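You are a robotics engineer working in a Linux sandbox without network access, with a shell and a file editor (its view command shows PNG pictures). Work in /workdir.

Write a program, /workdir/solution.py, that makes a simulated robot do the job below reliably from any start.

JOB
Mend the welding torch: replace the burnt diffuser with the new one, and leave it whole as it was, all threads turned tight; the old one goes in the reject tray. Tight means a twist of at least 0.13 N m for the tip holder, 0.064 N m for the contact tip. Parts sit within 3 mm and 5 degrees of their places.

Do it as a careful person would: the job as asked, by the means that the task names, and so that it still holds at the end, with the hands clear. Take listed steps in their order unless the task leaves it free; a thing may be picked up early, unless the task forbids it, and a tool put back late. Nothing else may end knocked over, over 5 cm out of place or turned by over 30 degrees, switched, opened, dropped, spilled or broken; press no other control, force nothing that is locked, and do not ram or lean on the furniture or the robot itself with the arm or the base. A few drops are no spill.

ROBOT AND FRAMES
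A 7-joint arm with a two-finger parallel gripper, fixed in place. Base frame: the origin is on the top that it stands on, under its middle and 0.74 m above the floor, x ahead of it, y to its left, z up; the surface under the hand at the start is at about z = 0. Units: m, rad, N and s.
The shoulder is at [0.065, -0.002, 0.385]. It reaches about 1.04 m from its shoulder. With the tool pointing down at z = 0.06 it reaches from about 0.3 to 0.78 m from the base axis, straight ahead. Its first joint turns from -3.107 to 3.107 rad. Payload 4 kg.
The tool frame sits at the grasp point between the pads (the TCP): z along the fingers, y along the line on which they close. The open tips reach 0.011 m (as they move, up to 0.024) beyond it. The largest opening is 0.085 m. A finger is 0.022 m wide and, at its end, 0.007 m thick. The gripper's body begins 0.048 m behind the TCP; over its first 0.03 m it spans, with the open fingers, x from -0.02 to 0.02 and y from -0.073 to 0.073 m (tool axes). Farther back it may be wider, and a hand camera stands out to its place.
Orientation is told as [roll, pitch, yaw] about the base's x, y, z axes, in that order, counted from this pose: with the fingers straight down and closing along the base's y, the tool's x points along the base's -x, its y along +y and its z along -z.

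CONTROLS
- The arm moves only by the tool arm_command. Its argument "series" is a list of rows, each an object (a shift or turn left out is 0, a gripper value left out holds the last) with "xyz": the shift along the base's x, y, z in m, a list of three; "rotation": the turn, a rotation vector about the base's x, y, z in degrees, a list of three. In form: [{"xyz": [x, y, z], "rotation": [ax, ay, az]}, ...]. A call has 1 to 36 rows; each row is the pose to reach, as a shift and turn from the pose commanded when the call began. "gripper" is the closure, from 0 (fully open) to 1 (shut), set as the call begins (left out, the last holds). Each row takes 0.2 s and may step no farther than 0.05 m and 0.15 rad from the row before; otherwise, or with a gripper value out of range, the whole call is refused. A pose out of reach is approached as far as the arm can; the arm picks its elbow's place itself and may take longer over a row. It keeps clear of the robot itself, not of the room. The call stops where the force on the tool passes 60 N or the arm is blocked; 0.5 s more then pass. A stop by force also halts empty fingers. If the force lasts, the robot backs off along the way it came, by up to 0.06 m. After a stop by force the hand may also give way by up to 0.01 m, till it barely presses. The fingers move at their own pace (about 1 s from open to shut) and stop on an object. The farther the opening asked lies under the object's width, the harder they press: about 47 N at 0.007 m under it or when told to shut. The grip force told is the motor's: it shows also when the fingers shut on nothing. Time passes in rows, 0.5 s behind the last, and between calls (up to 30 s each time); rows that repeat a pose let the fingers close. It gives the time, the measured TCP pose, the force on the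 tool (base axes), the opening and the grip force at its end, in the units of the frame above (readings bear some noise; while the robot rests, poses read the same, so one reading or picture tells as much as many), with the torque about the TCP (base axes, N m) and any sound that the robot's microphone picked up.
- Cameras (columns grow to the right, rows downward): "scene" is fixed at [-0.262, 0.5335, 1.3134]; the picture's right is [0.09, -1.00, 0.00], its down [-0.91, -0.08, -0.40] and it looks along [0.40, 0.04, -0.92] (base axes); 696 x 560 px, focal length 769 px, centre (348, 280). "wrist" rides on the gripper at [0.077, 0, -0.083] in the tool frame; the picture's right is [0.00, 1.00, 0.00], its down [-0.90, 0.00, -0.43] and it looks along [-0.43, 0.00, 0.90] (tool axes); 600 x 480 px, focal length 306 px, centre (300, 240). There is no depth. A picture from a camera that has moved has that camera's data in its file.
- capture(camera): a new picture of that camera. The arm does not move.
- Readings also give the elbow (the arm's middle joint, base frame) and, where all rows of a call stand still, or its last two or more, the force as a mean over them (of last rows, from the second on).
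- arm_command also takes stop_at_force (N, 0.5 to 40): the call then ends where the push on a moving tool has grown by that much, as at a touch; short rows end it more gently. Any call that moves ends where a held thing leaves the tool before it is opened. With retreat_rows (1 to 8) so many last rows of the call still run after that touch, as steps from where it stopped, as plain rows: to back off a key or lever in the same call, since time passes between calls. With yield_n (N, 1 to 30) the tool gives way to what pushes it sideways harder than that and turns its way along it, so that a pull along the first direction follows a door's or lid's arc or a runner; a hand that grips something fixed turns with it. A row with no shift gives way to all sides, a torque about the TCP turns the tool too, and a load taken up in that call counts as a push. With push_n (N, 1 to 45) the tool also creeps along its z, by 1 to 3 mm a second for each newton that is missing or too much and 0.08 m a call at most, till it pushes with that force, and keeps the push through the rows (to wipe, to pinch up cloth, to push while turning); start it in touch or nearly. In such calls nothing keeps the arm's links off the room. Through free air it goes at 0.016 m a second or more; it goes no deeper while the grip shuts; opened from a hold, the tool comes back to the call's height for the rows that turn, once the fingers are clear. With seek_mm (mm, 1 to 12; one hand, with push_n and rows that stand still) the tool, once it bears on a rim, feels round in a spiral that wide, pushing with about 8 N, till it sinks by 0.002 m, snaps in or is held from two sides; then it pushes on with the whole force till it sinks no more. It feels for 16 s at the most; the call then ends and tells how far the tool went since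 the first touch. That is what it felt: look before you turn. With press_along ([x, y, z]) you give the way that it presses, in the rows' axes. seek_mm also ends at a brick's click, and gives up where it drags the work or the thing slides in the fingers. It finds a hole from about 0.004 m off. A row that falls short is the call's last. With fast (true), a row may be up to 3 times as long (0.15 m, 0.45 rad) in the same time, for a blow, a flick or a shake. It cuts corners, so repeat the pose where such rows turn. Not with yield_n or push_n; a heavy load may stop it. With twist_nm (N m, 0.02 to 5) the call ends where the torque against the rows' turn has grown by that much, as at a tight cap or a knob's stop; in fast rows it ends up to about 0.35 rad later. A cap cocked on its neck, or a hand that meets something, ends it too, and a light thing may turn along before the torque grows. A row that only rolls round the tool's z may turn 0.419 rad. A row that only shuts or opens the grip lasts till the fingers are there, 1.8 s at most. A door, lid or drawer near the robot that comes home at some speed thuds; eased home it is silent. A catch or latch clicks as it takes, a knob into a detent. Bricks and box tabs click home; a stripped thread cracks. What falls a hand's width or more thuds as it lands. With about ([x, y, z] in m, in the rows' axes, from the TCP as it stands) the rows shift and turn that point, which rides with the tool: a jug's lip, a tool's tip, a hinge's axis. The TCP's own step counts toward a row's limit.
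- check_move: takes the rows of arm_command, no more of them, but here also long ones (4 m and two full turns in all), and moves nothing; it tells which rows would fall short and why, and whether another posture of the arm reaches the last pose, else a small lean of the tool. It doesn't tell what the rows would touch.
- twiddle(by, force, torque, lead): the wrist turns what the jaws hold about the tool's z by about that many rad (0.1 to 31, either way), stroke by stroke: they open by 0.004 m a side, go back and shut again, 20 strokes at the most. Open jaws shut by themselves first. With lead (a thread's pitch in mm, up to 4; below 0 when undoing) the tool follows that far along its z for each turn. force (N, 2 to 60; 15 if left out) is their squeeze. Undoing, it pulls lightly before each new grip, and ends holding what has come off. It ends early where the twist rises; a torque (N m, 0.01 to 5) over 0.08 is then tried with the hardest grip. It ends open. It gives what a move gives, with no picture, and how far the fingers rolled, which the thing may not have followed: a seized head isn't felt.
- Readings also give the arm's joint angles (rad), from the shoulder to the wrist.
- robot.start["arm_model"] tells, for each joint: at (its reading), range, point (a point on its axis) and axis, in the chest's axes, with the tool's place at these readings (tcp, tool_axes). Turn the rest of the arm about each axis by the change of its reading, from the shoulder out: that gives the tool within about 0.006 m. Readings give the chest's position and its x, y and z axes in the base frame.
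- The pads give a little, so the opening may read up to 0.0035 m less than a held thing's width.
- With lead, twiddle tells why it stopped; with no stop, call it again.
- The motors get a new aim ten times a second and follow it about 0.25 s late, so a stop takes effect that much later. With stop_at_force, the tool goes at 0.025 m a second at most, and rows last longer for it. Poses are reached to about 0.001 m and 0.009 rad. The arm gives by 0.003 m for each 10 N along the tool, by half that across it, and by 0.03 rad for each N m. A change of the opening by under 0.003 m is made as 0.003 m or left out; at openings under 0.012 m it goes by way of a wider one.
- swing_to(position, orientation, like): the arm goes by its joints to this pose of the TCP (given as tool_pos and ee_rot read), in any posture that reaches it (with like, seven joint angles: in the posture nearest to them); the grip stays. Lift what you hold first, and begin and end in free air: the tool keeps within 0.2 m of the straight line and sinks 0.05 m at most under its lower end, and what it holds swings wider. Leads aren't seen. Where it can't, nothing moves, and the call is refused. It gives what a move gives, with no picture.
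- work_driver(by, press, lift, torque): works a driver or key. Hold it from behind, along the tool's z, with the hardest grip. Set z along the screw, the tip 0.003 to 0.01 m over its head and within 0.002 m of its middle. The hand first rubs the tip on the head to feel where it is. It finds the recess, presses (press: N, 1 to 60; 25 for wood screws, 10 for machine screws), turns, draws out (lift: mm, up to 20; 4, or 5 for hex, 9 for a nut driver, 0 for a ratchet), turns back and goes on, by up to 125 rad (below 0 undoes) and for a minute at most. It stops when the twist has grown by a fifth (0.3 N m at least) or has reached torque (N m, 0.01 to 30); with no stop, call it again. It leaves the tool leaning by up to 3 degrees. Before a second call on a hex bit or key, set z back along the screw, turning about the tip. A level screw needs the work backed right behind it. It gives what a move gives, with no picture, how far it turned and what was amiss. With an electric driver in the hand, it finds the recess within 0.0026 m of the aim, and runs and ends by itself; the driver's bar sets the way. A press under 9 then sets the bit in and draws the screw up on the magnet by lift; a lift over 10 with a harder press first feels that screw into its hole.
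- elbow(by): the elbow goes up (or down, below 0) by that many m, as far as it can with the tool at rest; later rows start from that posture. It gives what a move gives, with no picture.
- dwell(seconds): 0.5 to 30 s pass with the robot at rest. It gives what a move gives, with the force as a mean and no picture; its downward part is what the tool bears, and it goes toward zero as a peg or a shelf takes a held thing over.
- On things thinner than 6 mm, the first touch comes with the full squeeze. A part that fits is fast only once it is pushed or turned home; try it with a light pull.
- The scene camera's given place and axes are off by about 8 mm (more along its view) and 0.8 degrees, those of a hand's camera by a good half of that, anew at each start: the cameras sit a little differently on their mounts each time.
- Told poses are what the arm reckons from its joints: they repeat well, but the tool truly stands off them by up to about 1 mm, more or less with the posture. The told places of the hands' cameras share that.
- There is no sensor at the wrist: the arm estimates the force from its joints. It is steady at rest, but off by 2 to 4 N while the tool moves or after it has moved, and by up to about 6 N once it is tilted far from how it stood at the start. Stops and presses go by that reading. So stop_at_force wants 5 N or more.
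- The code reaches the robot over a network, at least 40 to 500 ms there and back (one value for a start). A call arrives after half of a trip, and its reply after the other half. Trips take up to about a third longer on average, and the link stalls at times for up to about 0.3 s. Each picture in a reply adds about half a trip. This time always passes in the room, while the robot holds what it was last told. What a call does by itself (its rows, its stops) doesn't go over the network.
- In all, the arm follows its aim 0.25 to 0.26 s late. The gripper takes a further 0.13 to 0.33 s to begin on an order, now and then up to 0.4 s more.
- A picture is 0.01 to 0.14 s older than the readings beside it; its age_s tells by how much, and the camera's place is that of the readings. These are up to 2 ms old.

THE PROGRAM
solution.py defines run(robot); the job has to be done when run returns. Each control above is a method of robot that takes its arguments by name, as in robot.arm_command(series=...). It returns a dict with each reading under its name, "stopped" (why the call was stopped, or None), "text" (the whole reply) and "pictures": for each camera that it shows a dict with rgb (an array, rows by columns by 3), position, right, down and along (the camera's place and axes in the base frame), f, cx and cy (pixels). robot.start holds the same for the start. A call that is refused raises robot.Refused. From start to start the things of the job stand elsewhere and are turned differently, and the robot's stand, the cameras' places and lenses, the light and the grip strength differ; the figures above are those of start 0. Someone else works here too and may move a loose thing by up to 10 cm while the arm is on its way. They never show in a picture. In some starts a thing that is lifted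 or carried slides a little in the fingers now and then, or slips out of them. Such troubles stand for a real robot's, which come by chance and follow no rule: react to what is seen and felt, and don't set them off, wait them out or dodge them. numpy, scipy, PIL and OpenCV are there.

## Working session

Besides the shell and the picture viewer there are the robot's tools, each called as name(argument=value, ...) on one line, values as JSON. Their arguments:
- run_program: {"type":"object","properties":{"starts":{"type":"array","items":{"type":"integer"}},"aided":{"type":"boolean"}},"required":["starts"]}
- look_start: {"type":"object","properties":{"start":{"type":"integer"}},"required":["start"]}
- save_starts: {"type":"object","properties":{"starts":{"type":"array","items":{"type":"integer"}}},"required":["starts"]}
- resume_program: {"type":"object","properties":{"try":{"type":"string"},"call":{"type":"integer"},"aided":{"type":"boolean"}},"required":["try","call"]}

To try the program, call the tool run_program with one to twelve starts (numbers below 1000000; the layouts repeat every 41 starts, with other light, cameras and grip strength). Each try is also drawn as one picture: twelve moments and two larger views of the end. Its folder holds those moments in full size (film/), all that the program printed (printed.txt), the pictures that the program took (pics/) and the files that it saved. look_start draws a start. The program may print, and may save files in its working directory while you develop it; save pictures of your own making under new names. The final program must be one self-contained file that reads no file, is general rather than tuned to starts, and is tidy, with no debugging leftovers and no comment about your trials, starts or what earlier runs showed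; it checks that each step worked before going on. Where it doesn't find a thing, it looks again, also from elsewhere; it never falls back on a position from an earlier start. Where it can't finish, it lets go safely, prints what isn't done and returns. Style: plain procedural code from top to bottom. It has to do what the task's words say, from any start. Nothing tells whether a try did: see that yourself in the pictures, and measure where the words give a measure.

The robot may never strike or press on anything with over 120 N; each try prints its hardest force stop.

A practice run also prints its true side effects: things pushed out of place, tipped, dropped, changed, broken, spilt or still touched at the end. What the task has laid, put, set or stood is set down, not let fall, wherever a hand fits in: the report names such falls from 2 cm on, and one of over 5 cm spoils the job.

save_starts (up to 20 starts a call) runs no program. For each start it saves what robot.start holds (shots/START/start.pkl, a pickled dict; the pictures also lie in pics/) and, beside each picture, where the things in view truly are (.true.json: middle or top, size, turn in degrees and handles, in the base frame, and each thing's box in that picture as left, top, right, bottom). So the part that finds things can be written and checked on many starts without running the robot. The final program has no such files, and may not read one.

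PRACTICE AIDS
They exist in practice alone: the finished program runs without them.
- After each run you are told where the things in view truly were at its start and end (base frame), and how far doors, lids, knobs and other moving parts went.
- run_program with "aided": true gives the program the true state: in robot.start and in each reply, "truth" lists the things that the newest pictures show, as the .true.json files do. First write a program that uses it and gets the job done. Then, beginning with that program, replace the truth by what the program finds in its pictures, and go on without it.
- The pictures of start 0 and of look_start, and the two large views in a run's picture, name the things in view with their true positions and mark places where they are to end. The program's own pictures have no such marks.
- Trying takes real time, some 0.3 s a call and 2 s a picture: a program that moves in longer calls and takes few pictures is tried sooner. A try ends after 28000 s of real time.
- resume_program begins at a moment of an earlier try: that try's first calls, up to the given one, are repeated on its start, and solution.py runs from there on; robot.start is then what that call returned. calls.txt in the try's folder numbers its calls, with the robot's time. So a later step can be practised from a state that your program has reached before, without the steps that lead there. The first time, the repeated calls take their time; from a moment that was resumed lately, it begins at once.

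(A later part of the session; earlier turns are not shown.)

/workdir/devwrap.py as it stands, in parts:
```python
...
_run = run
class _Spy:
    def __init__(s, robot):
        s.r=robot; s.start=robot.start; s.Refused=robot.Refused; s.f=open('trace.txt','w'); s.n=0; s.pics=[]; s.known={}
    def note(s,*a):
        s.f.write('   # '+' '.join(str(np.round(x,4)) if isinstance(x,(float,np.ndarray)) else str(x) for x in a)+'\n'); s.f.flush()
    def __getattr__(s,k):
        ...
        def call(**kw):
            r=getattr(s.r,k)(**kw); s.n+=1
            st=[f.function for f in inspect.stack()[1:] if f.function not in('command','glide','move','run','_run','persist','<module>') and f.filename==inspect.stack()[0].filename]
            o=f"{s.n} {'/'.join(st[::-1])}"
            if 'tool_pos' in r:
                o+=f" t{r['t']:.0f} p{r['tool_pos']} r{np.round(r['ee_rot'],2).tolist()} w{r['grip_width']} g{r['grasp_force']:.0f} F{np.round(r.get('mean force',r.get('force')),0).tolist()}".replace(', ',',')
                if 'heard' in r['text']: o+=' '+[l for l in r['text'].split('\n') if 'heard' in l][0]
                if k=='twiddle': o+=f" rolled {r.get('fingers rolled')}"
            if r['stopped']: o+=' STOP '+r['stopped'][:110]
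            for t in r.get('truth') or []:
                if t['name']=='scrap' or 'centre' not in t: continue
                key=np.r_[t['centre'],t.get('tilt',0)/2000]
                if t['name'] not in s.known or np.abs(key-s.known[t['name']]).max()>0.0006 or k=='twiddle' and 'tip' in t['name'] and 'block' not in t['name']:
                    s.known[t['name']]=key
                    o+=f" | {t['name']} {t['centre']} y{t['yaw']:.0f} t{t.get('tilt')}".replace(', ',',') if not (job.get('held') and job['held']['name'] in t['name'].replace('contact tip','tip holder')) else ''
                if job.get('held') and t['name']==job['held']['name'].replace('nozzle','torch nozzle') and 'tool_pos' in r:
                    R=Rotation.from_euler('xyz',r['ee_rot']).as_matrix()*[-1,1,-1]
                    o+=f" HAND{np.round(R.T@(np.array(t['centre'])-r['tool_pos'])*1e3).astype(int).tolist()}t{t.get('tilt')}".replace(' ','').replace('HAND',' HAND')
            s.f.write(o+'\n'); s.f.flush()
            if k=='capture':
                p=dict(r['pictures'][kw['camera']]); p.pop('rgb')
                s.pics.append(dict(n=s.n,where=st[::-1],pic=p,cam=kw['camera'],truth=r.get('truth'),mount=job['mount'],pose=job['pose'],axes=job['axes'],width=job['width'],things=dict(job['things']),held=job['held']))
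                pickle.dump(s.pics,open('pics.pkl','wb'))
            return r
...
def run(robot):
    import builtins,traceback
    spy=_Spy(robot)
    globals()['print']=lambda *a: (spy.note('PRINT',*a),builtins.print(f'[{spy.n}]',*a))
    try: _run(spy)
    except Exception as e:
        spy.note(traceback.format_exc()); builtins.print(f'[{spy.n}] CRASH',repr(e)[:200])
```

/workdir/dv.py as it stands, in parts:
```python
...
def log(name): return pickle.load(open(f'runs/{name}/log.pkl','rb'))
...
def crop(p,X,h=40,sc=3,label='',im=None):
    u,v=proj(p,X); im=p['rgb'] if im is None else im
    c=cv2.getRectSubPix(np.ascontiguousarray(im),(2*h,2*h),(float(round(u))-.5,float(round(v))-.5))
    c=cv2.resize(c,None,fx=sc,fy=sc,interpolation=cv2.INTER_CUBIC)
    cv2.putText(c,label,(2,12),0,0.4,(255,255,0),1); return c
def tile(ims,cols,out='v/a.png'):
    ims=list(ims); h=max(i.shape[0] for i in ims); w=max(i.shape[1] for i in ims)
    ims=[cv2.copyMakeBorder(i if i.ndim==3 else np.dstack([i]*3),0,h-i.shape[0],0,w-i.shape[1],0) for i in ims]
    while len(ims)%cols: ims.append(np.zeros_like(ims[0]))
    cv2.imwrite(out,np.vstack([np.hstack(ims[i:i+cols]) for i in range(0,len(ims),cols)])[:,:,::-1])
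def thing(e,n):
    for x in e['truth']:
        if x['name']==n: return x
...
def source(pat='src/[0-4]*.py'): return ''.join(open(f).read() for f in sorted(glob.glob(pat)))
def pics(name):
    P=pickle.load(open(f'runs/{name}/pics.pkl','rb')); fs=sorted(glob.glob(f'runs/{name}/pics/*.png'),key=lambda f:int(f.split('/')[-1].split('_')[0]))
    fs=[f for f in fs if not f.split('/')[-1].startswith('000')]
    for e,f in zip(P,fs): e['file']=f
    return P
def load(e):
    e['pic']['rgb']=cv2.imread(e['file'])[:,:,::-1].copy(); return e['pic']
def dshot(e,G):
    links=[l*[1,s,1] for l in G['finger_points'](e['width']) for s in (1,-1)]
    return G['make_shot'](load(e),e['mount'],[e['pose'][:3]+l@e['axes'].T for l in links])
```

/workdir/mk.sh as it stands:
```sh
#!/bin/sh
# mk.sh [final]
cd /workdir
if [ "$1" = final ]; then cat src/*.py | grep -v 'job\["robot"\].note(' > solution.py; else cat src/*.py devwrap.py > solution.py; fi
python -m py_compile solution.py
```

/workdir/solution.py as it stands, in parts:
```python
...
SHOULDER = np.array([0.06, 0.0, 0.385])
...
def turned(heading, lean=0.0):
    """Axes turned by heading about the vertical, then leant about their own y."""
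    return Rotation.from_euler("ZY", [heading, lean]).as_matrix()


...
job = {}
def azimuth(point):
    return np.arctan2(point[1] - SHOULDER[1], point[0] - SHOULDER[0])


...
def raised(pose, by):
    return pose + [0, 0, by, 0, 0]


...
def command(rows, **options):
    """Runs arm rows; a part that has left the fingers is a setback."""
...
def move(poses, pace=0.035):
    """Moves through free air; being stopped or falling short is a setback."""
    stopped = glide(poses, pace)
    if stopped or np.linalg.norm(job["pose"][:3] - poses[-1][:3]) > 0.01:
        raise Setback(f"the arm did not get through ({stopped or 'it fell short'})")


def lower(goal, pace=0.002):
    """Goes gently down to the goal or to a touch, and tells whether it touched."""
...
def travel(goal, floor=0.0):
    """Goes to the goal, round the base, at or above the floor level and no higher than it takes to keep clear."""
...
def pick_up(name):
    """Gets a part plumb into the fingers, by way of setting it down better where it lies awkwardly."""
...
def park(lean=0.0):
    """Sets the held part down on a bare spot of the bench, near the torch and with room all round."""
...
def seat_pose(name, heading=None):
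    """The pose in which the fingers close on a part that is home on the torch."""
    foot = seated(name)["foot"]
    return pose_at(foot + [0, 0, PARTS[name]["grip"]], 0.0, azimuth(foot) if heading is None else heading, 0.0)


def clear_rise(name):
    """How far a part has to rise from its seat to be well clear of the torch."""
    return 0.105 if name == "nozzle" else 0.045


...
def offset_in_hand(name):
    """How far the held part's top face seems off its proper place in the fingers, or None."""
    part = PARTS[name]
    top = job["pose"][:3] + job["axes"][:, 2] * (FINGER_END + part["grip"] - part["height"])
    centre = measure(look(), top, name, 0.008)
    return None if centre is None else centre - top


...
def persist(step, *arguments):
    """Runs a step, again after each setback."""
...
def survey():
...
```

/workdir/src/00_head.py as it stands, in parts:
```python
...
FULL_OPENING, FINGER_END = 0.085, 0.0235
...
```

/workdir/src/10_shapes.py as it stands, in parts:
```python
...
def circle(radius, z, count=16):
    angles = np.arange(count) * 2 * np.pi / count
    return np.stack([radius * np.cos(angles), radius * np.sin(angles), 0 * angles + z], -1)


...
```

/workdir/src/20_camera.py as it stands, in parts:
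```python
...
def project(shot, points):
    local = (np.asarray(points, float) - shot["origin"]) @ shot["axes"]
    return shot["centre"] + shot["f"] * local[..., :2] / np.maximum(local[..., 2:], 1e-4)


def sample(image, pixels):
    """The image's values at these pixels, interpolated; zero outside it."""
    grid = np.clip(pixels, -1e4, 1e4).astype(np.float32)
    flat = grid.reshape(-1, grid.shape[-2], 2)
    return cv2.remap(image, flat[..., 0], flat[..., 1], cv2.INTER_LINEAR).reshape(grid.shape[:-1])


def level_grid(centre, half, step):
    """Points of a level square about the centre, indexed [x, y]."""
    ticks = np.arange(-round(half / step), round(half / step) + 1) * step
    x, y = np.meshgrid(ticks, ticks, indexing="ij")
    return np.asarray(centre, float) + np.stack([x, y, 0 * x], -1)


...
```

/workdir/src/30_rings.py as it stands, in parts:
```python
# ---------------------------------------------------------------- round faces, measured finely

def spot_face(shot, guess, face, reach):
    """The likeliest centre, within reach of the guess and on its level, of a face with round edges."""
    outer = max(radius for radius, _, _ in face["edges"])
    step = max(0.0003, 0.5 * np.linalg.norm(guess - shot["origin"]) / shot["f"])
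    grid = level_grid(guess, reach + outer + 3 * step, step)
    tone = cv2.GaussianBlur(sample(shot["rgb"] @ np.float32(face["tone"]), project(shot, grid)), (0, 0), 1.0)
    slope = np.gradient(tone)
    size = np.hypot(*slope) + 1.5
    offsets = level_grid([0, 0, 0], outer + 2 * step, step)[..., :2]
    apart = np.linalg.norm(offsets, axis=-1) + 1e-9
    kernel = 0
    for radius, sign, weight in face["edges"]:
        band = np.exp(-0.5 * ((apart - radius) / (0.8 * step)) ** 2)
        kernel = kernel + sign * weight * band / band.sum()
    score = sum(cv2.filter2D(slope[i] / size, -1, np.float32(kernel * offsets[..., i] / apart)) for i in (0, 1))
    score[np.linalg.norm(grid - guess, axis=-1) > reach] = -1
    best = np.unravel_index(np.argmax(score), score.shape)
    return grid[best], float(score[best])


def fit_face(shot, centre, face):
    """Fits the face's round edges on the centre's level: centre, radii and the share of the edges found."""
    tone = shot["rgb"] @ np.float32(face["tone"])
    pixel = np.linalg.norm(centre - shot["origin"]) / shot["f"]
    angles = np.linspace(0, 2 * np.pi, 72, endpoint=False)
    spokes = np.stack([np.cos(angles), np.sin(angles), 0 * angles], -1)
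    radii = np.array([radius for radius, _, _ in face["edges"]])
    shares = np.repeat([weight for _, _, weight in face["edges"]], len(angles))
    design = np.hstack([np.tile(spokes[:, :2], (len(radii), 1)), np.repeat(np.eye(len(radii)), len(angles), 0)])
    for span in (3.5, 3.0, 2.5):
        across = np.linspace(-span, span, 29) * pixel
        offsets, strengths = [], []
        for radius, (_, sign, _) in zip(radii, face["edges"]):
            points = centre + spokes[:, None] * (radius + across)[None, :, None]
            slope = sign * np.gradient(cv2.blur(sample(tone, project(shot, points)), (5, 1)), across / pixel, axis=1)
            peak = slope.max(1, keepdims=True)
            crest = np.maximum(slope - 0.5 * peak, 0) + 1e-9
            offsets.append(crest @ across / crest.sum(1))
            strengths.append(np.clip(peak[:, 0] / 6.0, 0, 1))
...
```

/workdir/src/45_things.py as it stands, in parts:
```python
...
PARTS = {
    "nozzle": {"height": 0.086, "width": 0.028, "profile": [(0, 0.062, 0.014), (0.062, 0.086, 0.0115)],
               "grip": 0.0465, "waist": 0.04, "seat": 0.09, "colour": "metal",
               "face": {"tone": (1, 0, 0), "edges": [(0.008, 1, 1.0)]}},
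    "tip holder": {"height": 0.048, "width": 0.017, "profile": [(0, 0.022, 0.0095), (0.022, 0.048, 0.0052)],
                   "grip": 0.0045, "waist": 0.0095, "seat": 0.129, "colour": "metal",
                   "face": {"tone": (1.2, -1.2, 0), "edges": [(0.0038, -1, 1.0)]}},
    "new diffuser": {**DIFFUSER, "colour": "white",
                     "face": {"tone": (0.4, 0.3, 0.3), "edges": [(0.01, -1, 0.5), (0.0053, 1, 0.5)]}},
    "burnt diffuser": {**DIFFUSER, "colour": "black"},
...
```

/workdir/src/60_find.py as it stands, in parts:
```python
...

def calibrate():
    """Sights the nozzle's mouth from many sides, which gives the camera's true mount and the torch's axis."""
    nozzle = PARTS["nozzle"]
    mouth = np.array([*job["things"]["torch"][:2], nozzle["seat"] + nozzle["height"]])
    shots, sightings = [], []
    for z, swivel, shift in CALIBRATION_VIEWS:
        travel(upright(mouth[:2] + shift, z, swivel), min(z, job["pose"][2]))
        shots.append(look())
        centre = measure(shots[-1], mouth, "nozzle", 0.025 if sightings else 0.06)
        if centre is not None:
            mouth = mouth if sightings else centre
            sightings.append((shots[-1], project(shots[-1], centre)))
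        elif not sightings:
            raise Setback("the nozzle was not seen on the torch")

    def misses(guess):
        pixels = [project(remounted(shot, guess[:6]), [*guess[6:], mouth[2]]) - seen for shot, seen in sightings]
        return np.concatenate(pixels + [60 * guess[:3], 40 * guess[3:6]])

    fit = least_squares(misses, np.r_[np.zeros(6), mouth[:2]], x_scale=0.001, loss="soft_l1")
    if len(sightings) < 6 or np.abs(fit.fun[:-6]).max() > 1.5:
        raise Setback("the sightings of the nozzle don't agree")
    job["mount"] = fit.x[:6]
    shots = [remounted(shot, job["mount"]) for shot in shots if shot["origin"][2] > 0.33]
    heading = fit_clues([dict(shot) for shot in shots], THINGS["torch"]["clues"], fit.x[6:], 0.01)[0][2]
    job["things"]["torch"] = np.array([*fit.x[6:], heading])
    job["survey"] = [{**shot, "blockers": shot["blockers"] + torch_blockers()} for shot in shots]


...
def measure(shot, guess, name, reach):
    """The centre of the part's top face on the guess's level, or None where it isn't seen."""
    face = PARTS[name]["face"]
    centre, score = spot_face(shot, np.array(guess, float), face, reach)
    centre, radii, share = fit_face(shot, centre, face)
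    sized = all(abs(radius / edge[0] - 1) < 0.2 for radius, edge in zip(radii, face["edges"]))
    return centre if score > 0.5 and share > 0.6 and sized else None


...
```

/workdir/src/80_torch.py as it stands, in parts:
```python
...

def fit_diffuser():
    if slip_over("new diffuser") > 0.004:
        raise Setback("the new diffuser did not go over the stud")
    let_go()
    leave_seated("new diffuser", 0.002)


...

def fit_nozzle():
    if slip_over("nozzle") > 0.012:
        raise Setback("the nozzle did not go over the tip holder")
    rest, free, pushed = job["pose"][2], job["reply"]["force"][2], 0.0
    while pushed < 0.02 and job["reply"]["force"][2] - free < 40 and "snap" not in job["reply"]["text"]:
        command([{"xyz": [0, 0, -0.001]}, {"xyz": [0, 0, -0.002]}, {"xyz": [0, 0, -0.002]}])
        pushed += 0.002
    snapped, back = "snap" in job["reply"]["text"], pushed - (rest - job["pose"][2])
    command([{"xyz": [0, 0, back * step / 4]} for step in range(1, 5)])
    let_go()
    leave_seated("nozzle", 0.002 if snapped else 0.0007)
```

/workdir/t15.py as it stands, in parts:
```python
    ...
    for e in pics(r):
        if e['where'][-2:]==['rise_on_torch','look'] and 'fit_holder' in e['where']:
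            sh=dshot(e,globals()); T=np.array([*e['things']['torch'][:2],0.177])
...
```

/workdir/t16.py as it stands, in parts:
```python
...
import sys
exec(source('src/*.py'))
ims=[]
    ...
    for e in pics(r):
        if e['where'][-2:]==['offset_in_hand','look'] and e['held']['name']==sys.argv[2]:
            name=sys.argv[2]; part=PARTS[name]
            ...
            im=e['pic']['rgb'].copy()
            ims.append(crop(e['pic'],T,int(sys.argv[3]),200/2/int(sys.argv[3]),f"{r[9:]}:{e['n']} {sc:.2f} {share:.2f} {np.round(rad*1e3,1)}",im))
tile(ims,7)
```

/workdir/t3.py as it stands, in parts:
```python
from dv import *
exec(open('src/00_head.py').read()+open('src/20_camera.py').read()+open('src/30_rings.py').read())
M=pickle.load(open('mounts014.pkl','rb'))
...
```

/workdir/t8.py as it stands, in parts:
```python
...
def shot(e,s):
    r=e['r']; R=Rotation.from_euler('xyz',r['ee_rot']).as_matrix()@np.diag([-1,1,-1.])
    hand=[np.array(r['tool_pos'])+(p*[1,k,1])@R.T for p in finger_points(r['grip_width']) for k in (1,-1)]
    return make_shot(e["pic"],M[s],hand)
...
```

View /workdir/runs/017_start12/film.png

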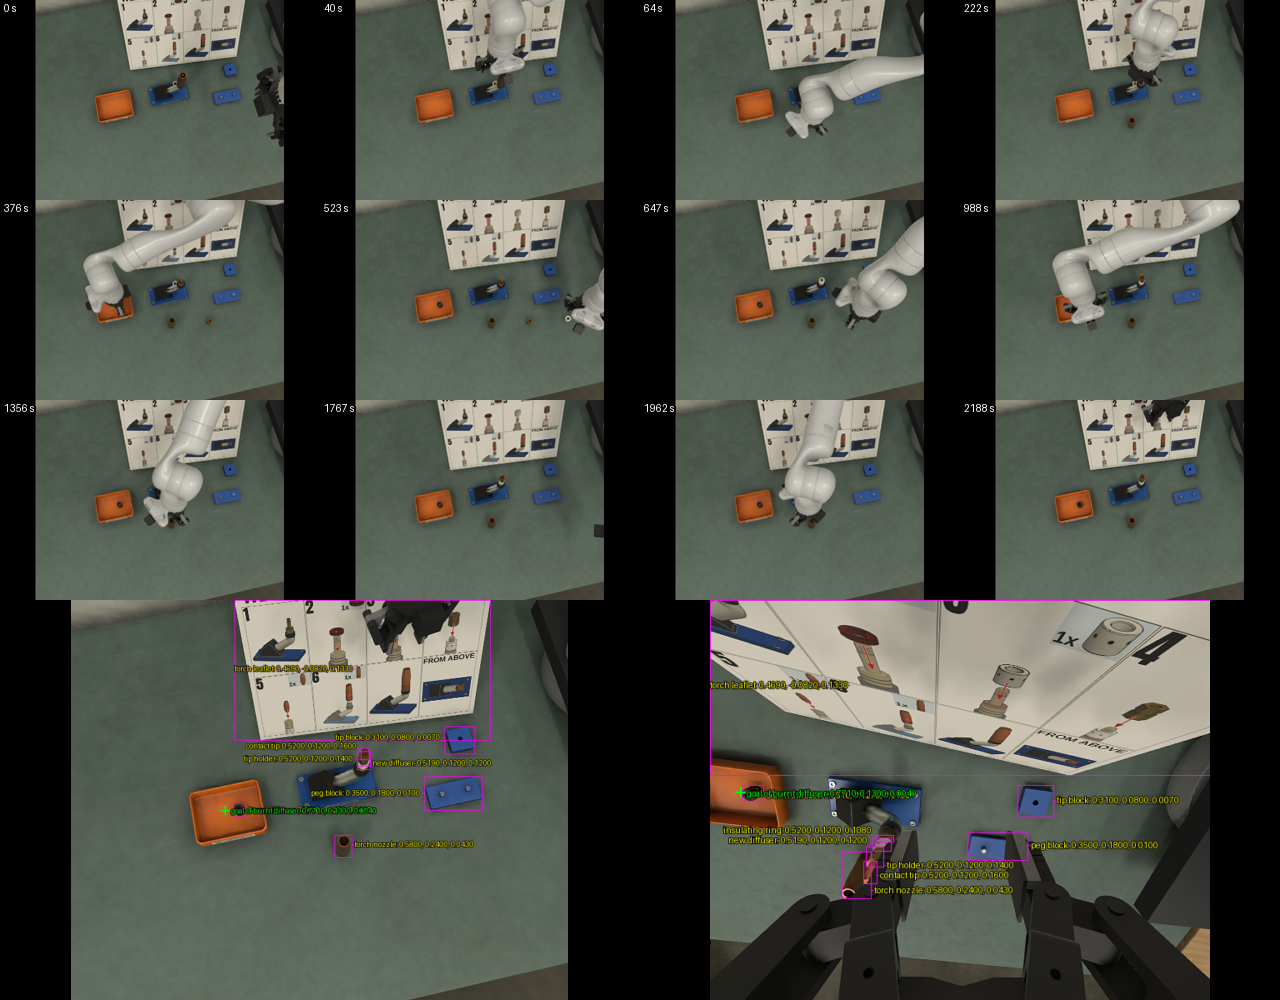

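```bash
cd /workdir; cat > t17.py <<'E'
import glob,re,sys,numpy as np
for f in sorted(glob.glob(f'runs/{sys.argv[1]}_*/trace.txt')):
    last={}
    for l in open(f):
        if l.startswith(' '): continue
        for m in re.finditer(r'\| ([a-z ]+) \[([^]]*)\] y(-?\d+) t(\w+)',l):
            n=m[1]; p=np.array(eval(m[2]))
            if n in last and np.linalg.norm(p[:2]-last[n][:2])>0.004 and not any(k in l.split()[1] for k in('let_go','set_down')):
                print(f.split('/')[1],l.split()[0],l.split()[1][-50:],n,last[n],p,'t',m[4])
            last[n]=p
E
python t17.py 017 | grep -v -E "contact tip" | head -60
```

```text
017_start0 66 take_off/discard/find_tray/look_round/look tip holder [0.28 0.52 0.14] [0.14  0.46  0.011] t 0
017_start0 109 ffuser/slip_over/pick_up/lift/close_on/set_fingers new diffuser [0.245 0.546 0.019] [0.058 0.561 0.009] t 0
017_start0 138 fit_holder/twiddle tip holder [0.139 0.46  0.011] [0.28  0.52  0.146] t 0
017_start0 196 nozzle/slip_over/pick_up/lift/close_on/set_fingers torch nozzle [0.28  0.52  0.133] [0.339 0.401 0.043] t 0
017_start1 120 fit_holder/twiddle tip holder [0.309 0.29  0.011] [0.37  0.17  0.146] t 0
017_start12 132 ffuser/slip_over/pick_up/lift/close_on/set_fingers new diffuser [0.531 0.094 0.019] [0.3  0.28 0.01] t 0
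017_start12 231 fit_holder/twiddle tip holder [0.441 0.261 0.011] [0.52  0.12  0.146] t 0
017_start21 156 fit_holder/twiddle tip holder [0.39  0.31  0.011] [0.47  0.17  0.146] t 0
017_start25 66 take_off/discard/find_tray/look_round/look tip holder [0.18 0.52 0.14] [0.06  0.461 0.011] t 0
017_start25 112 ffuser/slip_over/pick_up/lift/close_on/set_fingers new diffuser [0.011 0.631 0.009] [-0.019  0.56   0.009] t 0
017_start25 164 fit_holder/twiddle tip holder [0.061 0.46  0.011] [0.18  0.52  0.146] t 0
017_start26 120 fit_holder/twiddle tip holder [0.34  0.401 0.011] [0.52  0.22  0.146] t 0
017_start32 187 fit_holder/twiddle tip holder [0.341 0.3   0.011] [0.52  0.12  0.146] t 0
017_start34 110 ffuser/slip_over/pick_up/lift/close_on/set_fingers new diffuser [ 0.452 -0.237  0.019] [ 0.558 -0.188  0.009] t 0
017_start34 209 fit_holder/twiddle tip holder [ 0.457 -0.108  0.011] [ 0.417 -0.247  0.146] t 0
017_start37 126 fit_holder/twiddle tip holder [ 0.419 -0.009  0.011] [0.52  0.07  0.146] t 0
017_start39 144 fit_holder/twiddle tip holder [0.499 0.361 0.011] [0.52  0.22  0.146] t 0
017_start39 180 nozzle/slip_over/pick_up/lift/close_on/set_fingers torch nozzle [0.52  0.22  0.133] [0.599 0.121 0.043] t 0
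017_start4 120 fit_holder/twiddle tip holder [0.438 0.12  0.011] [0.52  0.22  0.146] t 0
017_start4 156 nozzle/slip_over/pick_up/lift/close_on/set_fingers torch nozzle [0.52  0.22  0.133] [0.459 0.34  0.043] t 0
017_start7 69 take_off/discard/find_tray/look_round/look tip holder [0.52 0.17 0.14] [0.34  0.351 0.011] t 0
017_start7 120 fit_holder/twiddle tip holder [0.34  0.351 0.011] [0.52  0.17  0.146] t 0
```

```bash
cd /workdir && python - <<'E'
p='src/30_rings.py'
open(p,'w').write('''
# ---------------------------------------------------------------- round faces, measured finely

def tones(shot, face):
    """For each of the face's edges, the picture in the tone that rises across that edge."""
    logs = 100 * np.log(shot["rgb"] + 10)
    return [logs @ np.float32(tone) for _, tone, _ in face]


def spot_face(shot, guess, face, reach):
    """The likeliest centre, within reach of the guess and on its level, of a face with round edges; and its score."""
    outer = max(radius for radius, _, _ in face)
    step = max(0.0003, 0.5 * np.linalg.norm(guess - shot["origin"]) / shot["f"])
    grid = level_grid(guess, reach + outer + 3 * step, step)
    offsets = level_grid([0, 0, 0], outer + 2 * step, step)[..., :2]
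    apart = np.linalg.norm(offsets, axis=-1) + 1e-9
    score = 0
    for (radius, _, weight), tone in zip(face, tones(shot, face)):
        slope = np.gradient(cv2.GaussianBlur(sample(tone, project(shot, grid)), (0, 0), 1.0))
        band = np.exp(-0.5 * ((apart - radius) / (0.8 * step)) ** 2)
        for axis in (0, 1):
            kernel = np.float32(weight * band / band.sum() * offsets[..., axis] / apart)
            score = score + cv2.filter2D(slope[axis] / (np.hypot(*slope) + 1.5), -1, kernel)
    score[np.linalg.norm(grid - guess, axis=-1) > reach] = -1
    best = np.unravel_index(np.argmax(score), score.shape)
    return grid[best], float(score[best])


def fit_face(shot, centre, face):
    """Fits the face's round edges on the centre's level: centre, radii and the share of the edges found."""
    pictures = tones(shot, face)
    pixel = np.linalg.norm(centre - shot["origin"]) / shot["f"]
    spokes = circle(1.0, 0.0, 72)
    radii = np.array([radius for radius, _, _ in face])
    shares = np.repeat([weight / len(spokes) for _, _, weight in face], len(spokes))
    design = np.hstack([np.tile(spokes[:, :2], (len(face), 1)), np.repeat(np.eye(len(face)), len(spokes), 0)])
    for span in (3.5, 3.0, 2.5):
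        across = np.linspace(-span, span, 29) * pixel
        offsets, strengths = [], []
        for radius, tone in zip(radii, pictures):
            points = centre + spokes[:, None] * (radius + across)[None, :, None]
            slope = np.gradient(cv2.blur(sample(tone, project(shot, points)), (5, 1)), across / pixel, axis=1)
            peak = slope.max(1, keepdims=True)
            crest = np.maximum(slope - 0.5 * peak, 0) + 1e-9
            offsets.append(crest @ across / crest.sum(1))
            strengths.append(np.clip(peak[:, 0] / 6.0, 0, 1))
        offsets, strengths = np.concatenate(offsets), np.concatenate(strengths)
        weights = strengths * shares + 1e-8
        for _ in range(6):
            change = np.linalg.lstsq(design * weights[:, None] ** 0.5, offsets * weights ** 0.5, rcond=None)[0]
            misses = np.abs(design @ change - offsets) / pixel
            weights = strengths * shares / (1 + (misses / 0.3) ** 2) + 1e-8
        centre, radii = centre + [change[0], change[1], 0], radii + change[2:]
    return centre, radii, float(np.sum(shares * (misses < 0.8) * (strengths > 0.5)))
''')
p='src/45_things.py'; s=open(p).read()
s=s.replace('''"face": {"tone": (1, 0, 0), "edges": [(0.008, 1, 1.0)]}}''','''"face": [(0.008, (1, 0, 0), 1.0)]}''')
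s=s.replace('''"face": {"tone": (1.2, -1.2, 0), "edges": [(0.0038, -1, 1.0)]}}''','''"face": [(0.0037, (-1, 1, 0), 0.6), (0.0008, (1, 0, 0), 0.4)]}''')
s=s.replace('''"face": {"tone": (0.4, 0.3, 0.3), "edges": [(0.01, -1, 0.5), (0.0053, 1, 0.5)]}}''','''"face": [(0.01, (-0.4, -0.3, -0.3), 0.5), (0.0053, (0.4, 0.3, 0.3), 0.5)]}''')
open(p,'w').write(s)
E
cat > t18.py <<'E'
from dv import *
import sys,collections
exec(source('src/*.py'))
rng=np.random.default_rng(0)
R=collections.defaultdict(list)
N={'nozzle':'torch nozzle','tip holder':'tip holder','new diffuser':'new diffuser'}
TOP={'nozzle':0.043,'tip holder':0.037,'new diffuser':0.009}
def ev(sh,T,name,reach):
    f=PARTS[name]['face']; c,sc=spot_face(sh,np.array(T,float),f,reach); c,rad,share=fit_face(sh,c,f)
    return [sc,share,np.linalg.norm((c-T)[:2])*1e3,rad[0]*1e3,rad[-1]*1e3]
for r in sorted(glob.glob(f'runs/{sys.argv[1]}_*')):
    r=r.split('/')[1]; known={}
    for e in pics(r):
        w=e['where']
        for t in e['truth'] or []: known[t['name']]=t
        if e['n']>260 or e['cam']!='wrist': continue
        step=[x for x in w if x.startswith('fit_')]
        name={'fit_diffuser':'new diffuser','fit_holder':'tip holder','fit_nozzle':'nozzle'}[step[0]] if step else 'new diffuser' if 'examine' in w else 'nozzle'
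        part=PARTS[name]; kind=w[-2] if w[-2]!='look_round' else w[-3]
        if kind=='offset_in_hand': T=e['pose'][:3]+e['axes'][:,2]*(FINGER_END+part['grip']-part['height']); reach=0.008
        elif kind=='rise_on_torch': T=np.array([*e['things']['torch'][:2],part['seat']+part['height']]); reach=0.01
        elif kind in('lift','examine'):
            t=thing(e,N[name]) or thing(e,'contact tip') if name=='tip holder' else thing(e,N[name])
            if t is None or t.get('tilt',0)>5 or t['centre'][2]>0.1: continue
            T=np.array(t['centre'])+[0,0,TOP[name] if t['name']!='contact tip' else 0.016]; reach=0.006 if kind=='lift' else 0.03
            if np.linalg.norm(T[:2]-e['pose'][:2])>0.12: continue
        elif kind=='calibrate':
            if e['n']<5: continue
            t=known['torch nozzle']; T=np.array(t['centre'])+[0,0,0.043]; reach=0.025
        else: continue
        sh=dshot(e,globals())
        R[name,kind].append(ev(sh,T,name,reach)+[f"{r[9:]}:{e['n']}"])
        a=rng.uniform(0,6.28); d=reach+0.016
        R[name,'NEG'].append(ev(sh,T+[d*np.cos(a),d*np.sin(a),0],name,reach)+[f"{r[9:]}:{e['n']}"])
        if kind=='rise_on_torch':
            for o in N:
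                if o!=name: R[o,'NEG on '+name].append(ev(sh,np.array([*T[:2],PARTS[o]['seat']+PARTS[o]['height']+0.004]),o,0.01)+[f"{r[9:]}:{e['n']}"])
for k in sorted(R):
    A=np.array([x[:5] for x in R[k]]); tot=A[:,0]+A[:,1]
    o=np.argsort(-tot if 'NEG' in k[1] else tot)[:3]
    print(k,len(A),'med',np.median(A,0).round(2),'| worst',*[f"{R[k][i][5]}{A[i].round(2).tolist()}".replace(' ','') for i in o])
E
python t18.py 017
```

```text
('new diffuser', 'NEG') 167 med [ 0.17  0.27 21.59 10.17  5.13] | worst 12:21[0.39,0.96,22.31,9.26,7.44] 34:21[0.36,0.58,21.53,9.95,4.46] 0:84[0.37,0.49,22.55,9.5,4.4]
('new diffuser', 'NEG on nozzle') 8 med [0.15 0.36 9.85 9.9  5.34] | worst 25:219[0.18,0.42,6.42,10.36,6.16] 21:210[0.2,0.39,10.23,9.68,5.19] 7:175[0.13,0.39,9.88,9.66,5.38]
('new diffuser', 'NEG on tip holder') 12 med [ 0.39  0.35  6.15 10.42  5.49] | worst 37:142[0.47,0.48,5.12,9.37,5.4] 4:136[0.42,0.53,6.51,10.05,5.23] 32:203[0.49,0.38,6.04,10.7,5.38]
('new diffuser', 'examine') 108 med [ 0.92  0.99  0.86 10.13  5.12] | worst 12:21[0.36,0.44,21.91,9.57,3.85] 12:81[0.39,0.53,23.81,10.81,3.49] 12:17[0.83,0.9,1.16,10.22,5.15]
('new diffuser', 'lift') 25 med [ 0.92  0.98  0.92 10.1   5.21] | worst 0:106[0.9,0.94,0.85,10.15,5.08] 12:88[0.94,0.9,1.46,10.22,4.9] 34:88[0.94,0.91,0.92,10.19,4.92]
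('new diffuser', 'offset_in_hand') 22 med [ 0.54  0.71  0.44 10.03  5.35] | worst 34:138[0.49,0.65,0.38,10.02,5.26] 34:113[0.53,0.67,0.41,10.07,5.31] 32:160[0.53,0.68,0.88,10.1,5.08]
('new diffuser', 'rise_on_torch') 12 med [ 0.62  0.8   0.38 10.09  5.65] | worst 37:107[0.57,0.74,0.57,10.23,5.63] 39:103[0.56,0.76,0.38,10.1,5.7] 25:123[0.54,0.79,0.58,10.06,5.71]
('nozzle', 'NEG') 133 med [ 0.36  0.4  18.55  7.81  7.81] | worst 21:15[0.58,0.69,12.98,7.39,7.39] 0:14[0.63,0.6,17.16,7.86,7.86] 37:5[0.63,0.54,10.34,7.7,7.7]
('nozzle', 'NEG on new diffuser') 12 med [0.33 0.41 9.6  7.74 7.74] | worst 25:123[0.53,0.49,5.52,7.76,7.76] 37:107[0.48,0.43,3.4,7.8,7.8] 7:101[0.46,0.4,9.65,7.47,7.47]
('nozzle', 'NEG on tip holder') 12 med [0.2  0.27 8.7  8.   8.  ] | worst 25:180[0.21,0.51,10.31,7.96,7.96] 34:225[0.26,0.33,9.04,8.02,8.02] 21:172[0.2,0.33,8.48,8.32,8.32]
('nozzle', 'calibrate') 71 med [0.94 1.   5.4  7.73 7.73] | worst 4:9[0.76,1.0,8.84,7.24,7.24] 4:13[0.76,1.0,7.52,7.13,7.13] 4:7[0.79,1.0,7.69,7.24,7.24]
('nozzle', 'examine') 33 med [0.95 1.   0.57 7.92 7.92] | worst 21:184[0.94,1.0,0.88,7.82,7.82] 7:148[0.94,1.0,0.95,7.84,7.84] 34:237[0.94,1.0,0.17,8.03,8.03]
('nozzle', 'lift') 11 med [0.95 1.   0.53 8.01 8.01] | worst 21:189[0.94,1.0,1.11,7.83,7.83] 7:153[0.94,1.0,1.05,7.83,7.83] 1:154[0.94,1.0,0.51,8.02,8.02]
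('nozzle', 'offset_in_hand') 10 med [0.95 1.   0.63 8.06 8.06] | worst 4:159[0.93,1.0,0.71,8.16,8.16] 34:248[0.94,1.0,0.48,8.11,8.11] 39:204[0.94,1.0,0.9,8.23,8.23]
('nozzle', 'rise_on_torch') 8 med [0.94 1.   0.18 7.97 7.97] | worst 21:210[0.94,1.0,0.3,7.85,7.85] 7:175[0.94,1.0,0.03,7.83,7.83] 4:174[0.94,1.0,0.17,8.05,8.05]
('tip holder', 'NEG') 87 med [ 0.3   0.42 10.29  3.48  1.01] | worst 37:109[0.55,0.98,30.02,4.51,1.81] 1:103[0.67,0.86,26.22,4.39,1.91] 25:129[0.49,0.68,29.13,4.14,1.03]
('tip holder', 'NEG on new diffuser') 12 med [0.27 0.43 6.53 3.49 0.75] | worst 0:119[0.43,0.45,6.38,3.96,1.2] 25:123[0.38,0.51,5.3,2.98,1.27] 34:168[0.26,0.59,7.73,3.51,0.35]
('tip holder', 'NEG on nozzle') 8 med [0.53 0.6  7.1  3.57 0.84] | worst 1:174[0.54,0.67,7.04,3.36,0.57] 25:219[0.56,0.65,7.26,3.44,0.94] 26:175[0.58,0.59,7.05,3.63,0.7]
('tip holder', 'examine') 45 med [0.68 0.84 0.91 3.98 0.68] | worst 37:109[0.41,0.57,15.11,4.61,1.36] 0:125[0.39,0.62,13.2,3.83,1.07] 25:147[0.38,0.64,14.28,4.27,0.59]
('tip holder', 'lift') 15 med [0.75 0.84 0.86 3.6  0.62] | worst 0:128[0.73,0.7,1.47,3.65,0.69] 37:116[0.73,0.79,0.86,3.41,0.59] 26:110[0.75,0.8,0.16,3.6,0.69]
('tip holder', 'offset_in_hand') 15 med [0.64 0.76 0.61 3.35 0.59] | worst 37:122[0.64,0.72,0.28,3.22,0.49] 39:140[0.62,0.75,1.24,3.38,0.64] 0:134[0.64,0.73,0.97,3.34,0.55]
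('tip holder', 'rise_on_torch') 12 med [0.68 0.78 0.36 3.38 0.64] | worst 34:225[0.68,0.65,0.59,3.74,0.58] 7:136[0.64,0.74,0.16,3.25,0.66] 0:154[0.65,0.78,0.38,3.25,0.63]
```

```bash
cd /workdir && cat > t19.py <<'E'
from dv import *
import sys
exec(source('src/*.py'))
ims=[]
for r in sorted(glob.glob('runs/017_*')):
    r=r.split('/')[1]
    for e in pics(r):
        if 'examine' in e['where'] and 'fit_holder' in e['where'] and e['n']<225 and len(ims)<40:
            t=thing(e,'contact tip')
            if t is None or t['centre'][2]>0.1: continue
            sh=dshot(e,globals()); T=np.array(t['centre'])+[0,0,0.016]
            f=PARTS['tip holder']['face']
            c,sc=spot_face(sh,T,f,0.03); c,rad,share=fit_face(sh,c,f)
            p=dict(e['pic']); p['position']=sh['origin']; p['right'],p['down'],p['along']=sh['axes'].T
            im=p['rgb'].copy(); u=project(sh,c); im[int(round(u[1])),int(round(u[0]))]=(0,255,255)
            ims.append(crop(p,T-[0,0,0.01],35,2.5,f"{r[9:]}:{e['n']} {sc:.2f} {share:.2f} {np.linalg.norm((c-T)[:2])*1e3:.1f}",im))
tile(ims,8)
E
python t19.py
```

```text
(no output)
```

View /workdir/v/a.png

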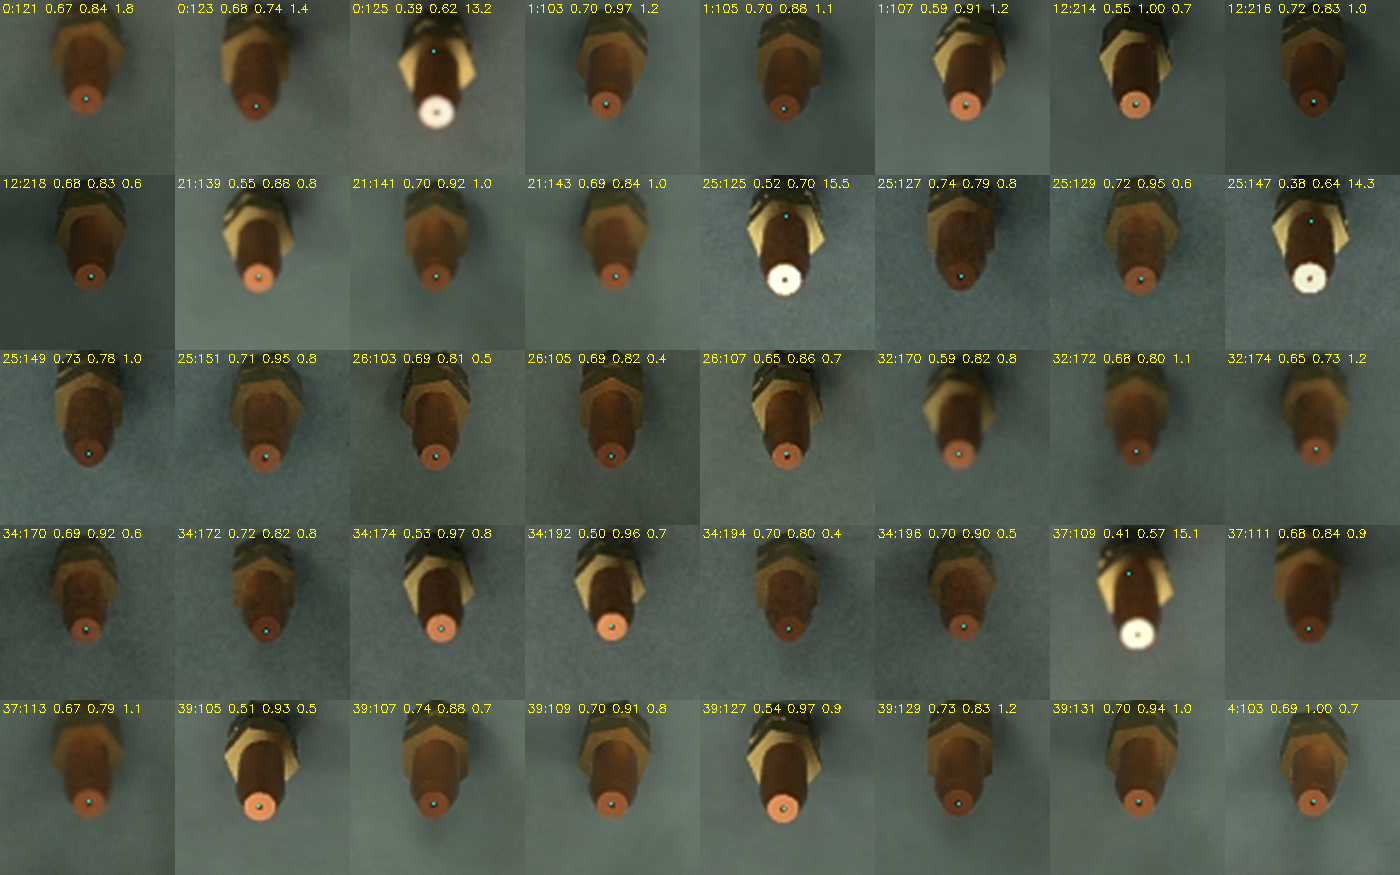

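```bash
cd /workdir && cat > t20.py <<'E'
from dv import *
import sys,collections
exec(source('src/*.py'))
V={'chroma':[(0.0037,(-1,1,0),0.6),(0.0008,(1,0,0),0.4)],
   'red':[(0.0037,(-1,0,0),0.6),(0.0008,(1,0,0),0.4)],
   'mix':[(0.0037,(-1,0.4,0),0.6),(0.0008,(1,0,0),0.4)],
   'mix2':[(0.0037,(-1.5,0.6,0.3),0.7),(0.0008,(1,0,0),0.3)],
   'both':[(0.0037,(-1,1,0),0.3),(0.0037,(-1,0,0),0.35),(0.0008,(1,0,0),0.35)]}
R=collections.defaultdict(list); rng=np.random.default_rng(0)
part=PARTS['tip holder']
for r in sorted(glob.glob('runs/017_*')):
    r=r.split('/')[1]
    for e in pics(r):
        w=e['where']
        if 'fit_holder' not in w or e['n']>250: continue
        kind=w[-2] if w[-2]!='look_round' else w[-3]
        if kind=='offset_in_hand': T=e['pose'][:3]+e['axes'][:,2]*(FINGER_END+part['grip']-part['height']); reach=0.008
        elif kind=='rise_on_torch': T=np.array([*e['things']['torch'][:2],part['seat']+part['height']]); reach=0.01
        elif kind in('lift','examine'):
            t=thing(e,'contact tip')
            if t is None or t['centre'][2]>0.1: continue
            T=np.array(t['centre'])+[0,0,0.016]; reach=0.006 if kind=='lift' else 0.03
        else: continue
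        sh=dshot(e,globals())
        g=level_grid(T,0.005,0.0001); im=sample(np.log(sh['rgb'][...,0]+10),project(sh,g))
        d=cv2.GaussianBlur(im,(0,0),14)-cv2.GaussianBlur(im,(0,0),5); d[np.linalg.norm(g-T,axis=-1)>0.0023]=-9
        ref=g[np.unravel_index(d.argmax(),d.shape)]
        a=rng.uniform(0,6.28); neg=T+(reach+0.02)*np.array([np.cos(a),np.sin(a),0])
        for k,f in V.items():
            c,sc=spot_face(sh,T,f,reach); c,rad,share=fit_face(sh,c,f)
            R[k,kind].append([sc+share,np.linalg.norm(c-ref)*1e3,rad[0]*1e3])
            c,sc=spot_face(sh,neg,f,reach); c,rad,share=fit_face(sh,c,f)
            R[k,'NEG'].append([sc+share,0,rad[0]*1e3])
for k in sorted(R):
    A=np.array(R[k]); print(k,len(A),'q',np.percentile(A[:,0],[0,10,50,90,100]).round(2),'err',np.percentile(A[:,1],[50,90,100]).round(2),'r',np.percentile(A[:,2],[0,50,100]).round(2))
E
python t20.py
```

```text
('both', 'NEG') 87 q [0.1  0.23 0.65 0.83 0.98] err [0. 0. 0.] r [1.22 3.71 5.61]
('both', 'examine') 45 q [1.28 1.38 1.61 1.68 1.71] err [0.09 0.14 0.26] r [3.29 3.74 5.35]
('both', 'lift') 15 q [1.39 1.41 1.66 1.69 1.74] err [0.07 0.17 0.26] r [3.3  3.49 3.65]
('both', 'offset_in_hand') 15 q [1.12 1.19 1.41 1.58 1.63] err [0.04 0.08 0.09] r [3.13 3.32 3.57]
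('both', 'rise_on_torch') 12 q [0.88 1.03 1.19 1.33 1.44] err [0.11 0.21 6.83] r [3.15 3.39 3.73]
('chroma', 'NEG') 87 q [0.09 0.29 0.71 0.91 1.04] err [0. 0. 0.] r [0.93 3.51 4.57]
('chroma', 'examine') 45 q [0.98 1.28 1.51 1.63 1.69] err [ 0.42  8.44 15.81] r [3.26 3.98 5.27]
('chroma', 'lift') 15 q [1.43 1.53 1.6  1.66 1.67] err [0.17 0.41 0.6 ] r [3.41 3.6  3.81]
('chroma', 'offset_in_hand') 15 q [1.36 1.37 1.42 1.45 1.46] err [0.06 0.13 0.16] r [3.17 3.35 3.55]
('chroma', 'rise_on_torch') 12 q [1.33 1.39 1.44 1.51 1.55] err [0.17 0.31 0.67] r [3.23 3.38 3.74]
('mix', 'NEG') 87 q [0.12 0.24 0.69 0.87 1.  ] err [0. 0. 0.] r [2.33 3.76 5.88]
('mix', 'examine') 45 q [1.52 1.73 1.81 1.87 1.88] err [0.07 0.15 0.24] r [3.35 3.65 4.08]
('mix', 'lift') 15 q [1.69 1.71 1.78 1.83 1.85] err [0.08 0.2  0.26] r [3.35 3.54 3.7 ]
('mix', 'offset_in_hand') 15 q [1.28 1.34 1.67 1.79 1.85] err [0.11 0.24 0.51] r [3.21 3.48 3.61]
('mix', 'rise_on_torch') 12 q [1.16 1.23 1.37 1.56 1.67] err [0.12 0.18 0.31] r [2.47 3.3  3.52]
('mix2', 'NEG') 87 q [0.11 0.28 0.67 0.85 0.99] err [0. 0. 0.] r [2.74 3.79 5.72]
('mix2', 'examine') 45 q [1.67 1.75 1.83 1.86 1.87] err [0.21 0.38 0.53] r [3.23 3.73 4.14]
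('mix2', 'lift') 15 q [1.69 1.72 1.82 1.85 1.86] err [0.2  0.34 0.55] r [3.4  3.51 3.69]
('mix2', 'offset_in_hand') 15 q [1.33 1.34 1.51 1.71 1.74] err [0.38 0.59 0.61] r [3.32 3.51 3.64]
('mix2', 'rise_on_torch') 12 q [1.25 1.26 1.37 1.53 1.54] err [0.49 0.69 0.89] r [3.25 3.42 3.63]
('red', 'NEG') 87 q [0.15 0.25 0.75 0.91 1.09] err [0. 0. 0.] r [2.67 3.77 5.99]
('red', 'examine') 45 q [1.22 1.54 1.82 1.89 1.9 ] err [0.06 0.12 0.17] r [3.32 3.66 4.05]
('red', 'lift') 15 q [1.37 1.39 1.68 1.83 1.84] err [0.07 0.13 0.25] r [3.26 3.65 3.81]
('red', 'offset_in_hand') 15 q [0.99 1.11 1.53 1.77 1.84] err [0.04 0.1  0.12] r [3.55 3.82 4.09]
('red', 'rise_on_torch') 12 q [0.66 0.87 1.05 1.32 1.51] err [0.13 6.06 7.17] r [3.17 3.7  4.35]
```

```bash
cd /workdir && python - <<'E'
import re
s=open('t20.py').read()
s=re.sub(r"V=\{.*?\}\n","V={'a':[(0.0035,(-1.4,0.9,0),0.6),(0.0008,(1.3,0,0),0.4)],'b':[(0.0035,(-1.5,0.8,0),0.55),(0.0007,(1.5,0,0),0.45)],'c':[(0.0036,(-1.3,0.7,0),0.6),(0.0008,(1,0,0),0.4)]}\n",s,flags=re.S,count=1)
open('t20.py','w').write(s)
E
python t20.py
```

```text
('a', 'NEG') 87 q [0.14 0.37 0.77 0.93 1.07] err [0. 0. 0.] r [2.13 3.43 5.72]
('a', 'examine') 45 q [1.74 1.76 1.84 1.87 1.88] err [0.11 0.19 0.28] r [3.31 3.71 4.09]
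('a', 'lift') 15 q [1.74 1.79 1.84 1.86 1.87] err [0.11 0.22 0.42] r [3.4  3.52 3.71]
('a', 'offset_in_hand') 15 q [1.45 1.52 1.65 1.74 1.79] err [0.18 0.37 0.4 ] r [3.27 3.46 3.6 ]
('a', 'rise_on_torch') 12 q [1.33 1.43 1.46 1.61 1.65] err [0.18 0.38 0.55] r [2.98 3.32 3.53]
('b', 'NEG') 87 q [0.21 0.49 0.85 1.03 1.18] err [0. 0. 0.] r [2.11 3.45 4.99]
('b', 'examine') 45 q [1.75 1.8  1.86 1.9  1.91] err [0.07 0.14 0.22] r [3.34 3.68 4.09]
('b', 'lift') 15 q [1.77 1.82 1.86 1.88 1.89] err [0.09 0.17 0.31] r [3.37 3.53 3.7 ]
('b', 'offset_in_hand') 15 q [1.46 1.51 1.73 1.81 1.84] err [0.1  0.17 0.23] r [3.23 3.41 3.6 ]
('b', 'rise_on_torch') 12 q [1.35 1.4  1.54 1.68 1.73] err [0.08 0.2  0.23] r [2.79 3.25 3.48]
('c', 'NEG') 87 q [0.12 0.22 0.72 0.9  1.06] err [0. 0. 0.] r [2.23 3.63 5.85]
('c', 'examine') 45 q [1.7  1.75 1.83 1.87 1.88] err [0.08 0.16 0.27] r [3.32 3.68 4.09]
('c', 'lift') 15 q [1.72 1.79 1.82 1.85 1.87] err [0.1  0.2  0.36] r [3.37 3.52 3.7 ]
('c', 'offset_in_hand') 15 q [1.42 1.46 1.69 1.78 1.81] err [0.19 0.35 0.43] r [3.27 3.47 3.6 ]
('c', 'rise_on_torch') 12 q [1.26 1.37 1.44 1.62 1.7 ] err [0.17 0.27 0.37] r [2.83 3.26 3.48]
```

```bash
cd /workdir && grep -c snap runs/017_*/trace.txt | tr '\n' ' '; python - <<'E'
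p='src/45_things.py'; s=open(p).read()
s=s.replace('''"face": [(0.008, (1, 0, 0), 1.0)]}''','''"face": [(0.008, (1, 0, 0), 1.0)], "sure": 1.5}''')
s=s.replace('''"face": [(0.0037, (-1, 1, 0), 0.6), (0.0008, (1, 0, 0), 0.4)]}''','''"face": [(0.0035, (-1.5, 0.8, 0), 0.55), (0.0007, (1.5, 0, 0), 0.45)], "sure": 1.22}''')
s=s.replace('''(0.0053, (0.4, 0.3, 0.3), 0.5)]}''','''(0.0053, (0.4, 0.3, 0.3), 0.5)], "sure": 1.02}''')
open(p,'w').write(s)
p='src/60_find.py'; s=open(p).read()
s=s.replace('''    sized = all(abs(radius / edge[0] - 1) < 0.2 for radius, edge in zip(radii, face["edges"]))
    return centre if score > 0.5 and share > 0.6 and sized else None
''','''    sized = all(abs(radius - edge[0]) < 0.0011 for radius, edge in zip(radii, face))
    job["robot"].note("measure", name, round(score + share, 2), radii)
    return centre if sized and score + share > PARTS[name]["sure"] else None
''')
open(p,'w').write(s)

p='devwrap.py'; s=open(p).read()
s=s.replace('''                if 'heard' in r['text']''','''                if 'elbow' in r:
                    wr=np.array(r['tool_pos'])-0.31*(Rotation.from_euler('xyz',r['ee_rot']).as_matrix()*[-1,1,-1])[:,2]
                    side=(np.array(r['elbow'])-SHOULDER)@turned(azimuth(wr))[:,1]
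                    if abs(side)>0.04: o+=f" ELBOW{side:.2f}"
                if 'heard' in r['text']''')
s=s.replace('''            r=getattr(s.r,k)(**kw); s.n+=1
''','''            if 'survey' in job and not hasattr(s,'sv'):
                s.sv=pickle.dump([{a:(b.astype('uint8') if a=='rgb' else b) for a,b in x.items() if a!='masks'} for x in job['survey']],open('survey.pkl','wb'))
            pickle.dump((s.n,{a:(b if a!='reply' else {c:d for c,d in b.items() if c!='pictures'}) for a,b in job.items() if a not in('robot','survey')}),s.j); s.j.flush()
            r=getattr(s.r,k)(**kw); s.n+=1
''').replace("s.pics=[];","s.pics=[]; s.j=open('jobs.pkl','wb');")
s=s.replace('''    try: _run(spy)
''','''    try: (TEST if 'TEST' in globals() else _run)(spy)
''')
s+='''
def restore(robot,run,n):
    import pickle
    f=open(f'/workdir/runs/{run}/jobs.pkl','rb')
    while True:
        k,d=pickle.load(f)
        if k==n: break
    job.clear(); job.update(d); job['robot']=robot
    job['survey']=[{**x,'rgb':np.float32(x['rgb'])} for x in pickle.load(open(f'/workdir/runs/{run}/survey.pkl','rb'))]
'''
open(p,'w').write(s)
open('mk.sh','w').write('''#!/bin/sh
# mk.sh [final | testfile]
cd /workdir
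if [ "$1" = final ]; then cat src/*.py | grep -v 'job\\["robot"\\].note(' > solution.py; else cat src/*.py devwrap.py $1 > solution.py; fi
python -m py_compile solution.py
''')
E
cat > x1.py <<'E'

def TEST(robot):
    job.clear()
    job.update({"robot": robot, "mount": np.zeros(6), "held": None, "things": {}, "parts": {}, "last seen": {}, "walls": []})
    note(robot.start)
    persist(survey); persist(take_off,"nozzle"); persist(take_off,"tip holder"); persist(take_off,"burnt diffuser")
    for name,lim in (("new diffuser",0.004),("tip holder",0.012),("nozzle",0.008)):
        pick_up(name); pose=seat_pose(name); travel(raised(pose,clear_rise(name)))
        robot.note("offset",offset_in_hand(name))
        for dx,dy in ((0.0012,0),(-0.001,0.001),(0,-0.002),(-0.003,0)):
            p=pose+[dx,dy,0,0,0]
            move([raised(p,clear_rise(name)-0.012)],0.006)
            lower(raised(p,-0.008),0.003); robot.note("TOUCH",name,dx,dy,job["pose"][:3]-pose[:3])
            if job["pose"][2]-pose[2]>lim:
                command([{"xyz":[0,0,0]}]*3,push_n=8,seek_mm=4)
                robot.note("SEEK",job["pose"][:3]-pose[:3],job["reply"]["text"][:600].replace("\n"," / "))
            move([raised(job["pose"],clear_rise(name)-0.005-(job["pose"][2]-pose[2]))],0.004)
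            robot.note("offset",offset_in_hand(name))
        park()
        persist({"new diffuser":fit_diffuser,"tip holder":fit_holder,"nozzle":fit_nozzle}[name])
E
./mk.sh x1.py
```

```text
runs/017_start0/trace.txt:1 runs/017_start1/trace.txt:1 runs/017_start12/trace.txt:0 runs/017_start21/trace.txt:1 runs/017_start25/trace.txt:1 runs/017_start26/trace.txt:1 runs/017_start32/trace.txt:0 runs/017_start34/trace.txt:1 runs/017_start37/trace.txt:0 runs/017_start39/trace.txt:1 runs/017_start4/trace.txt:1 runs/017_start7/trace.txt:1 
```

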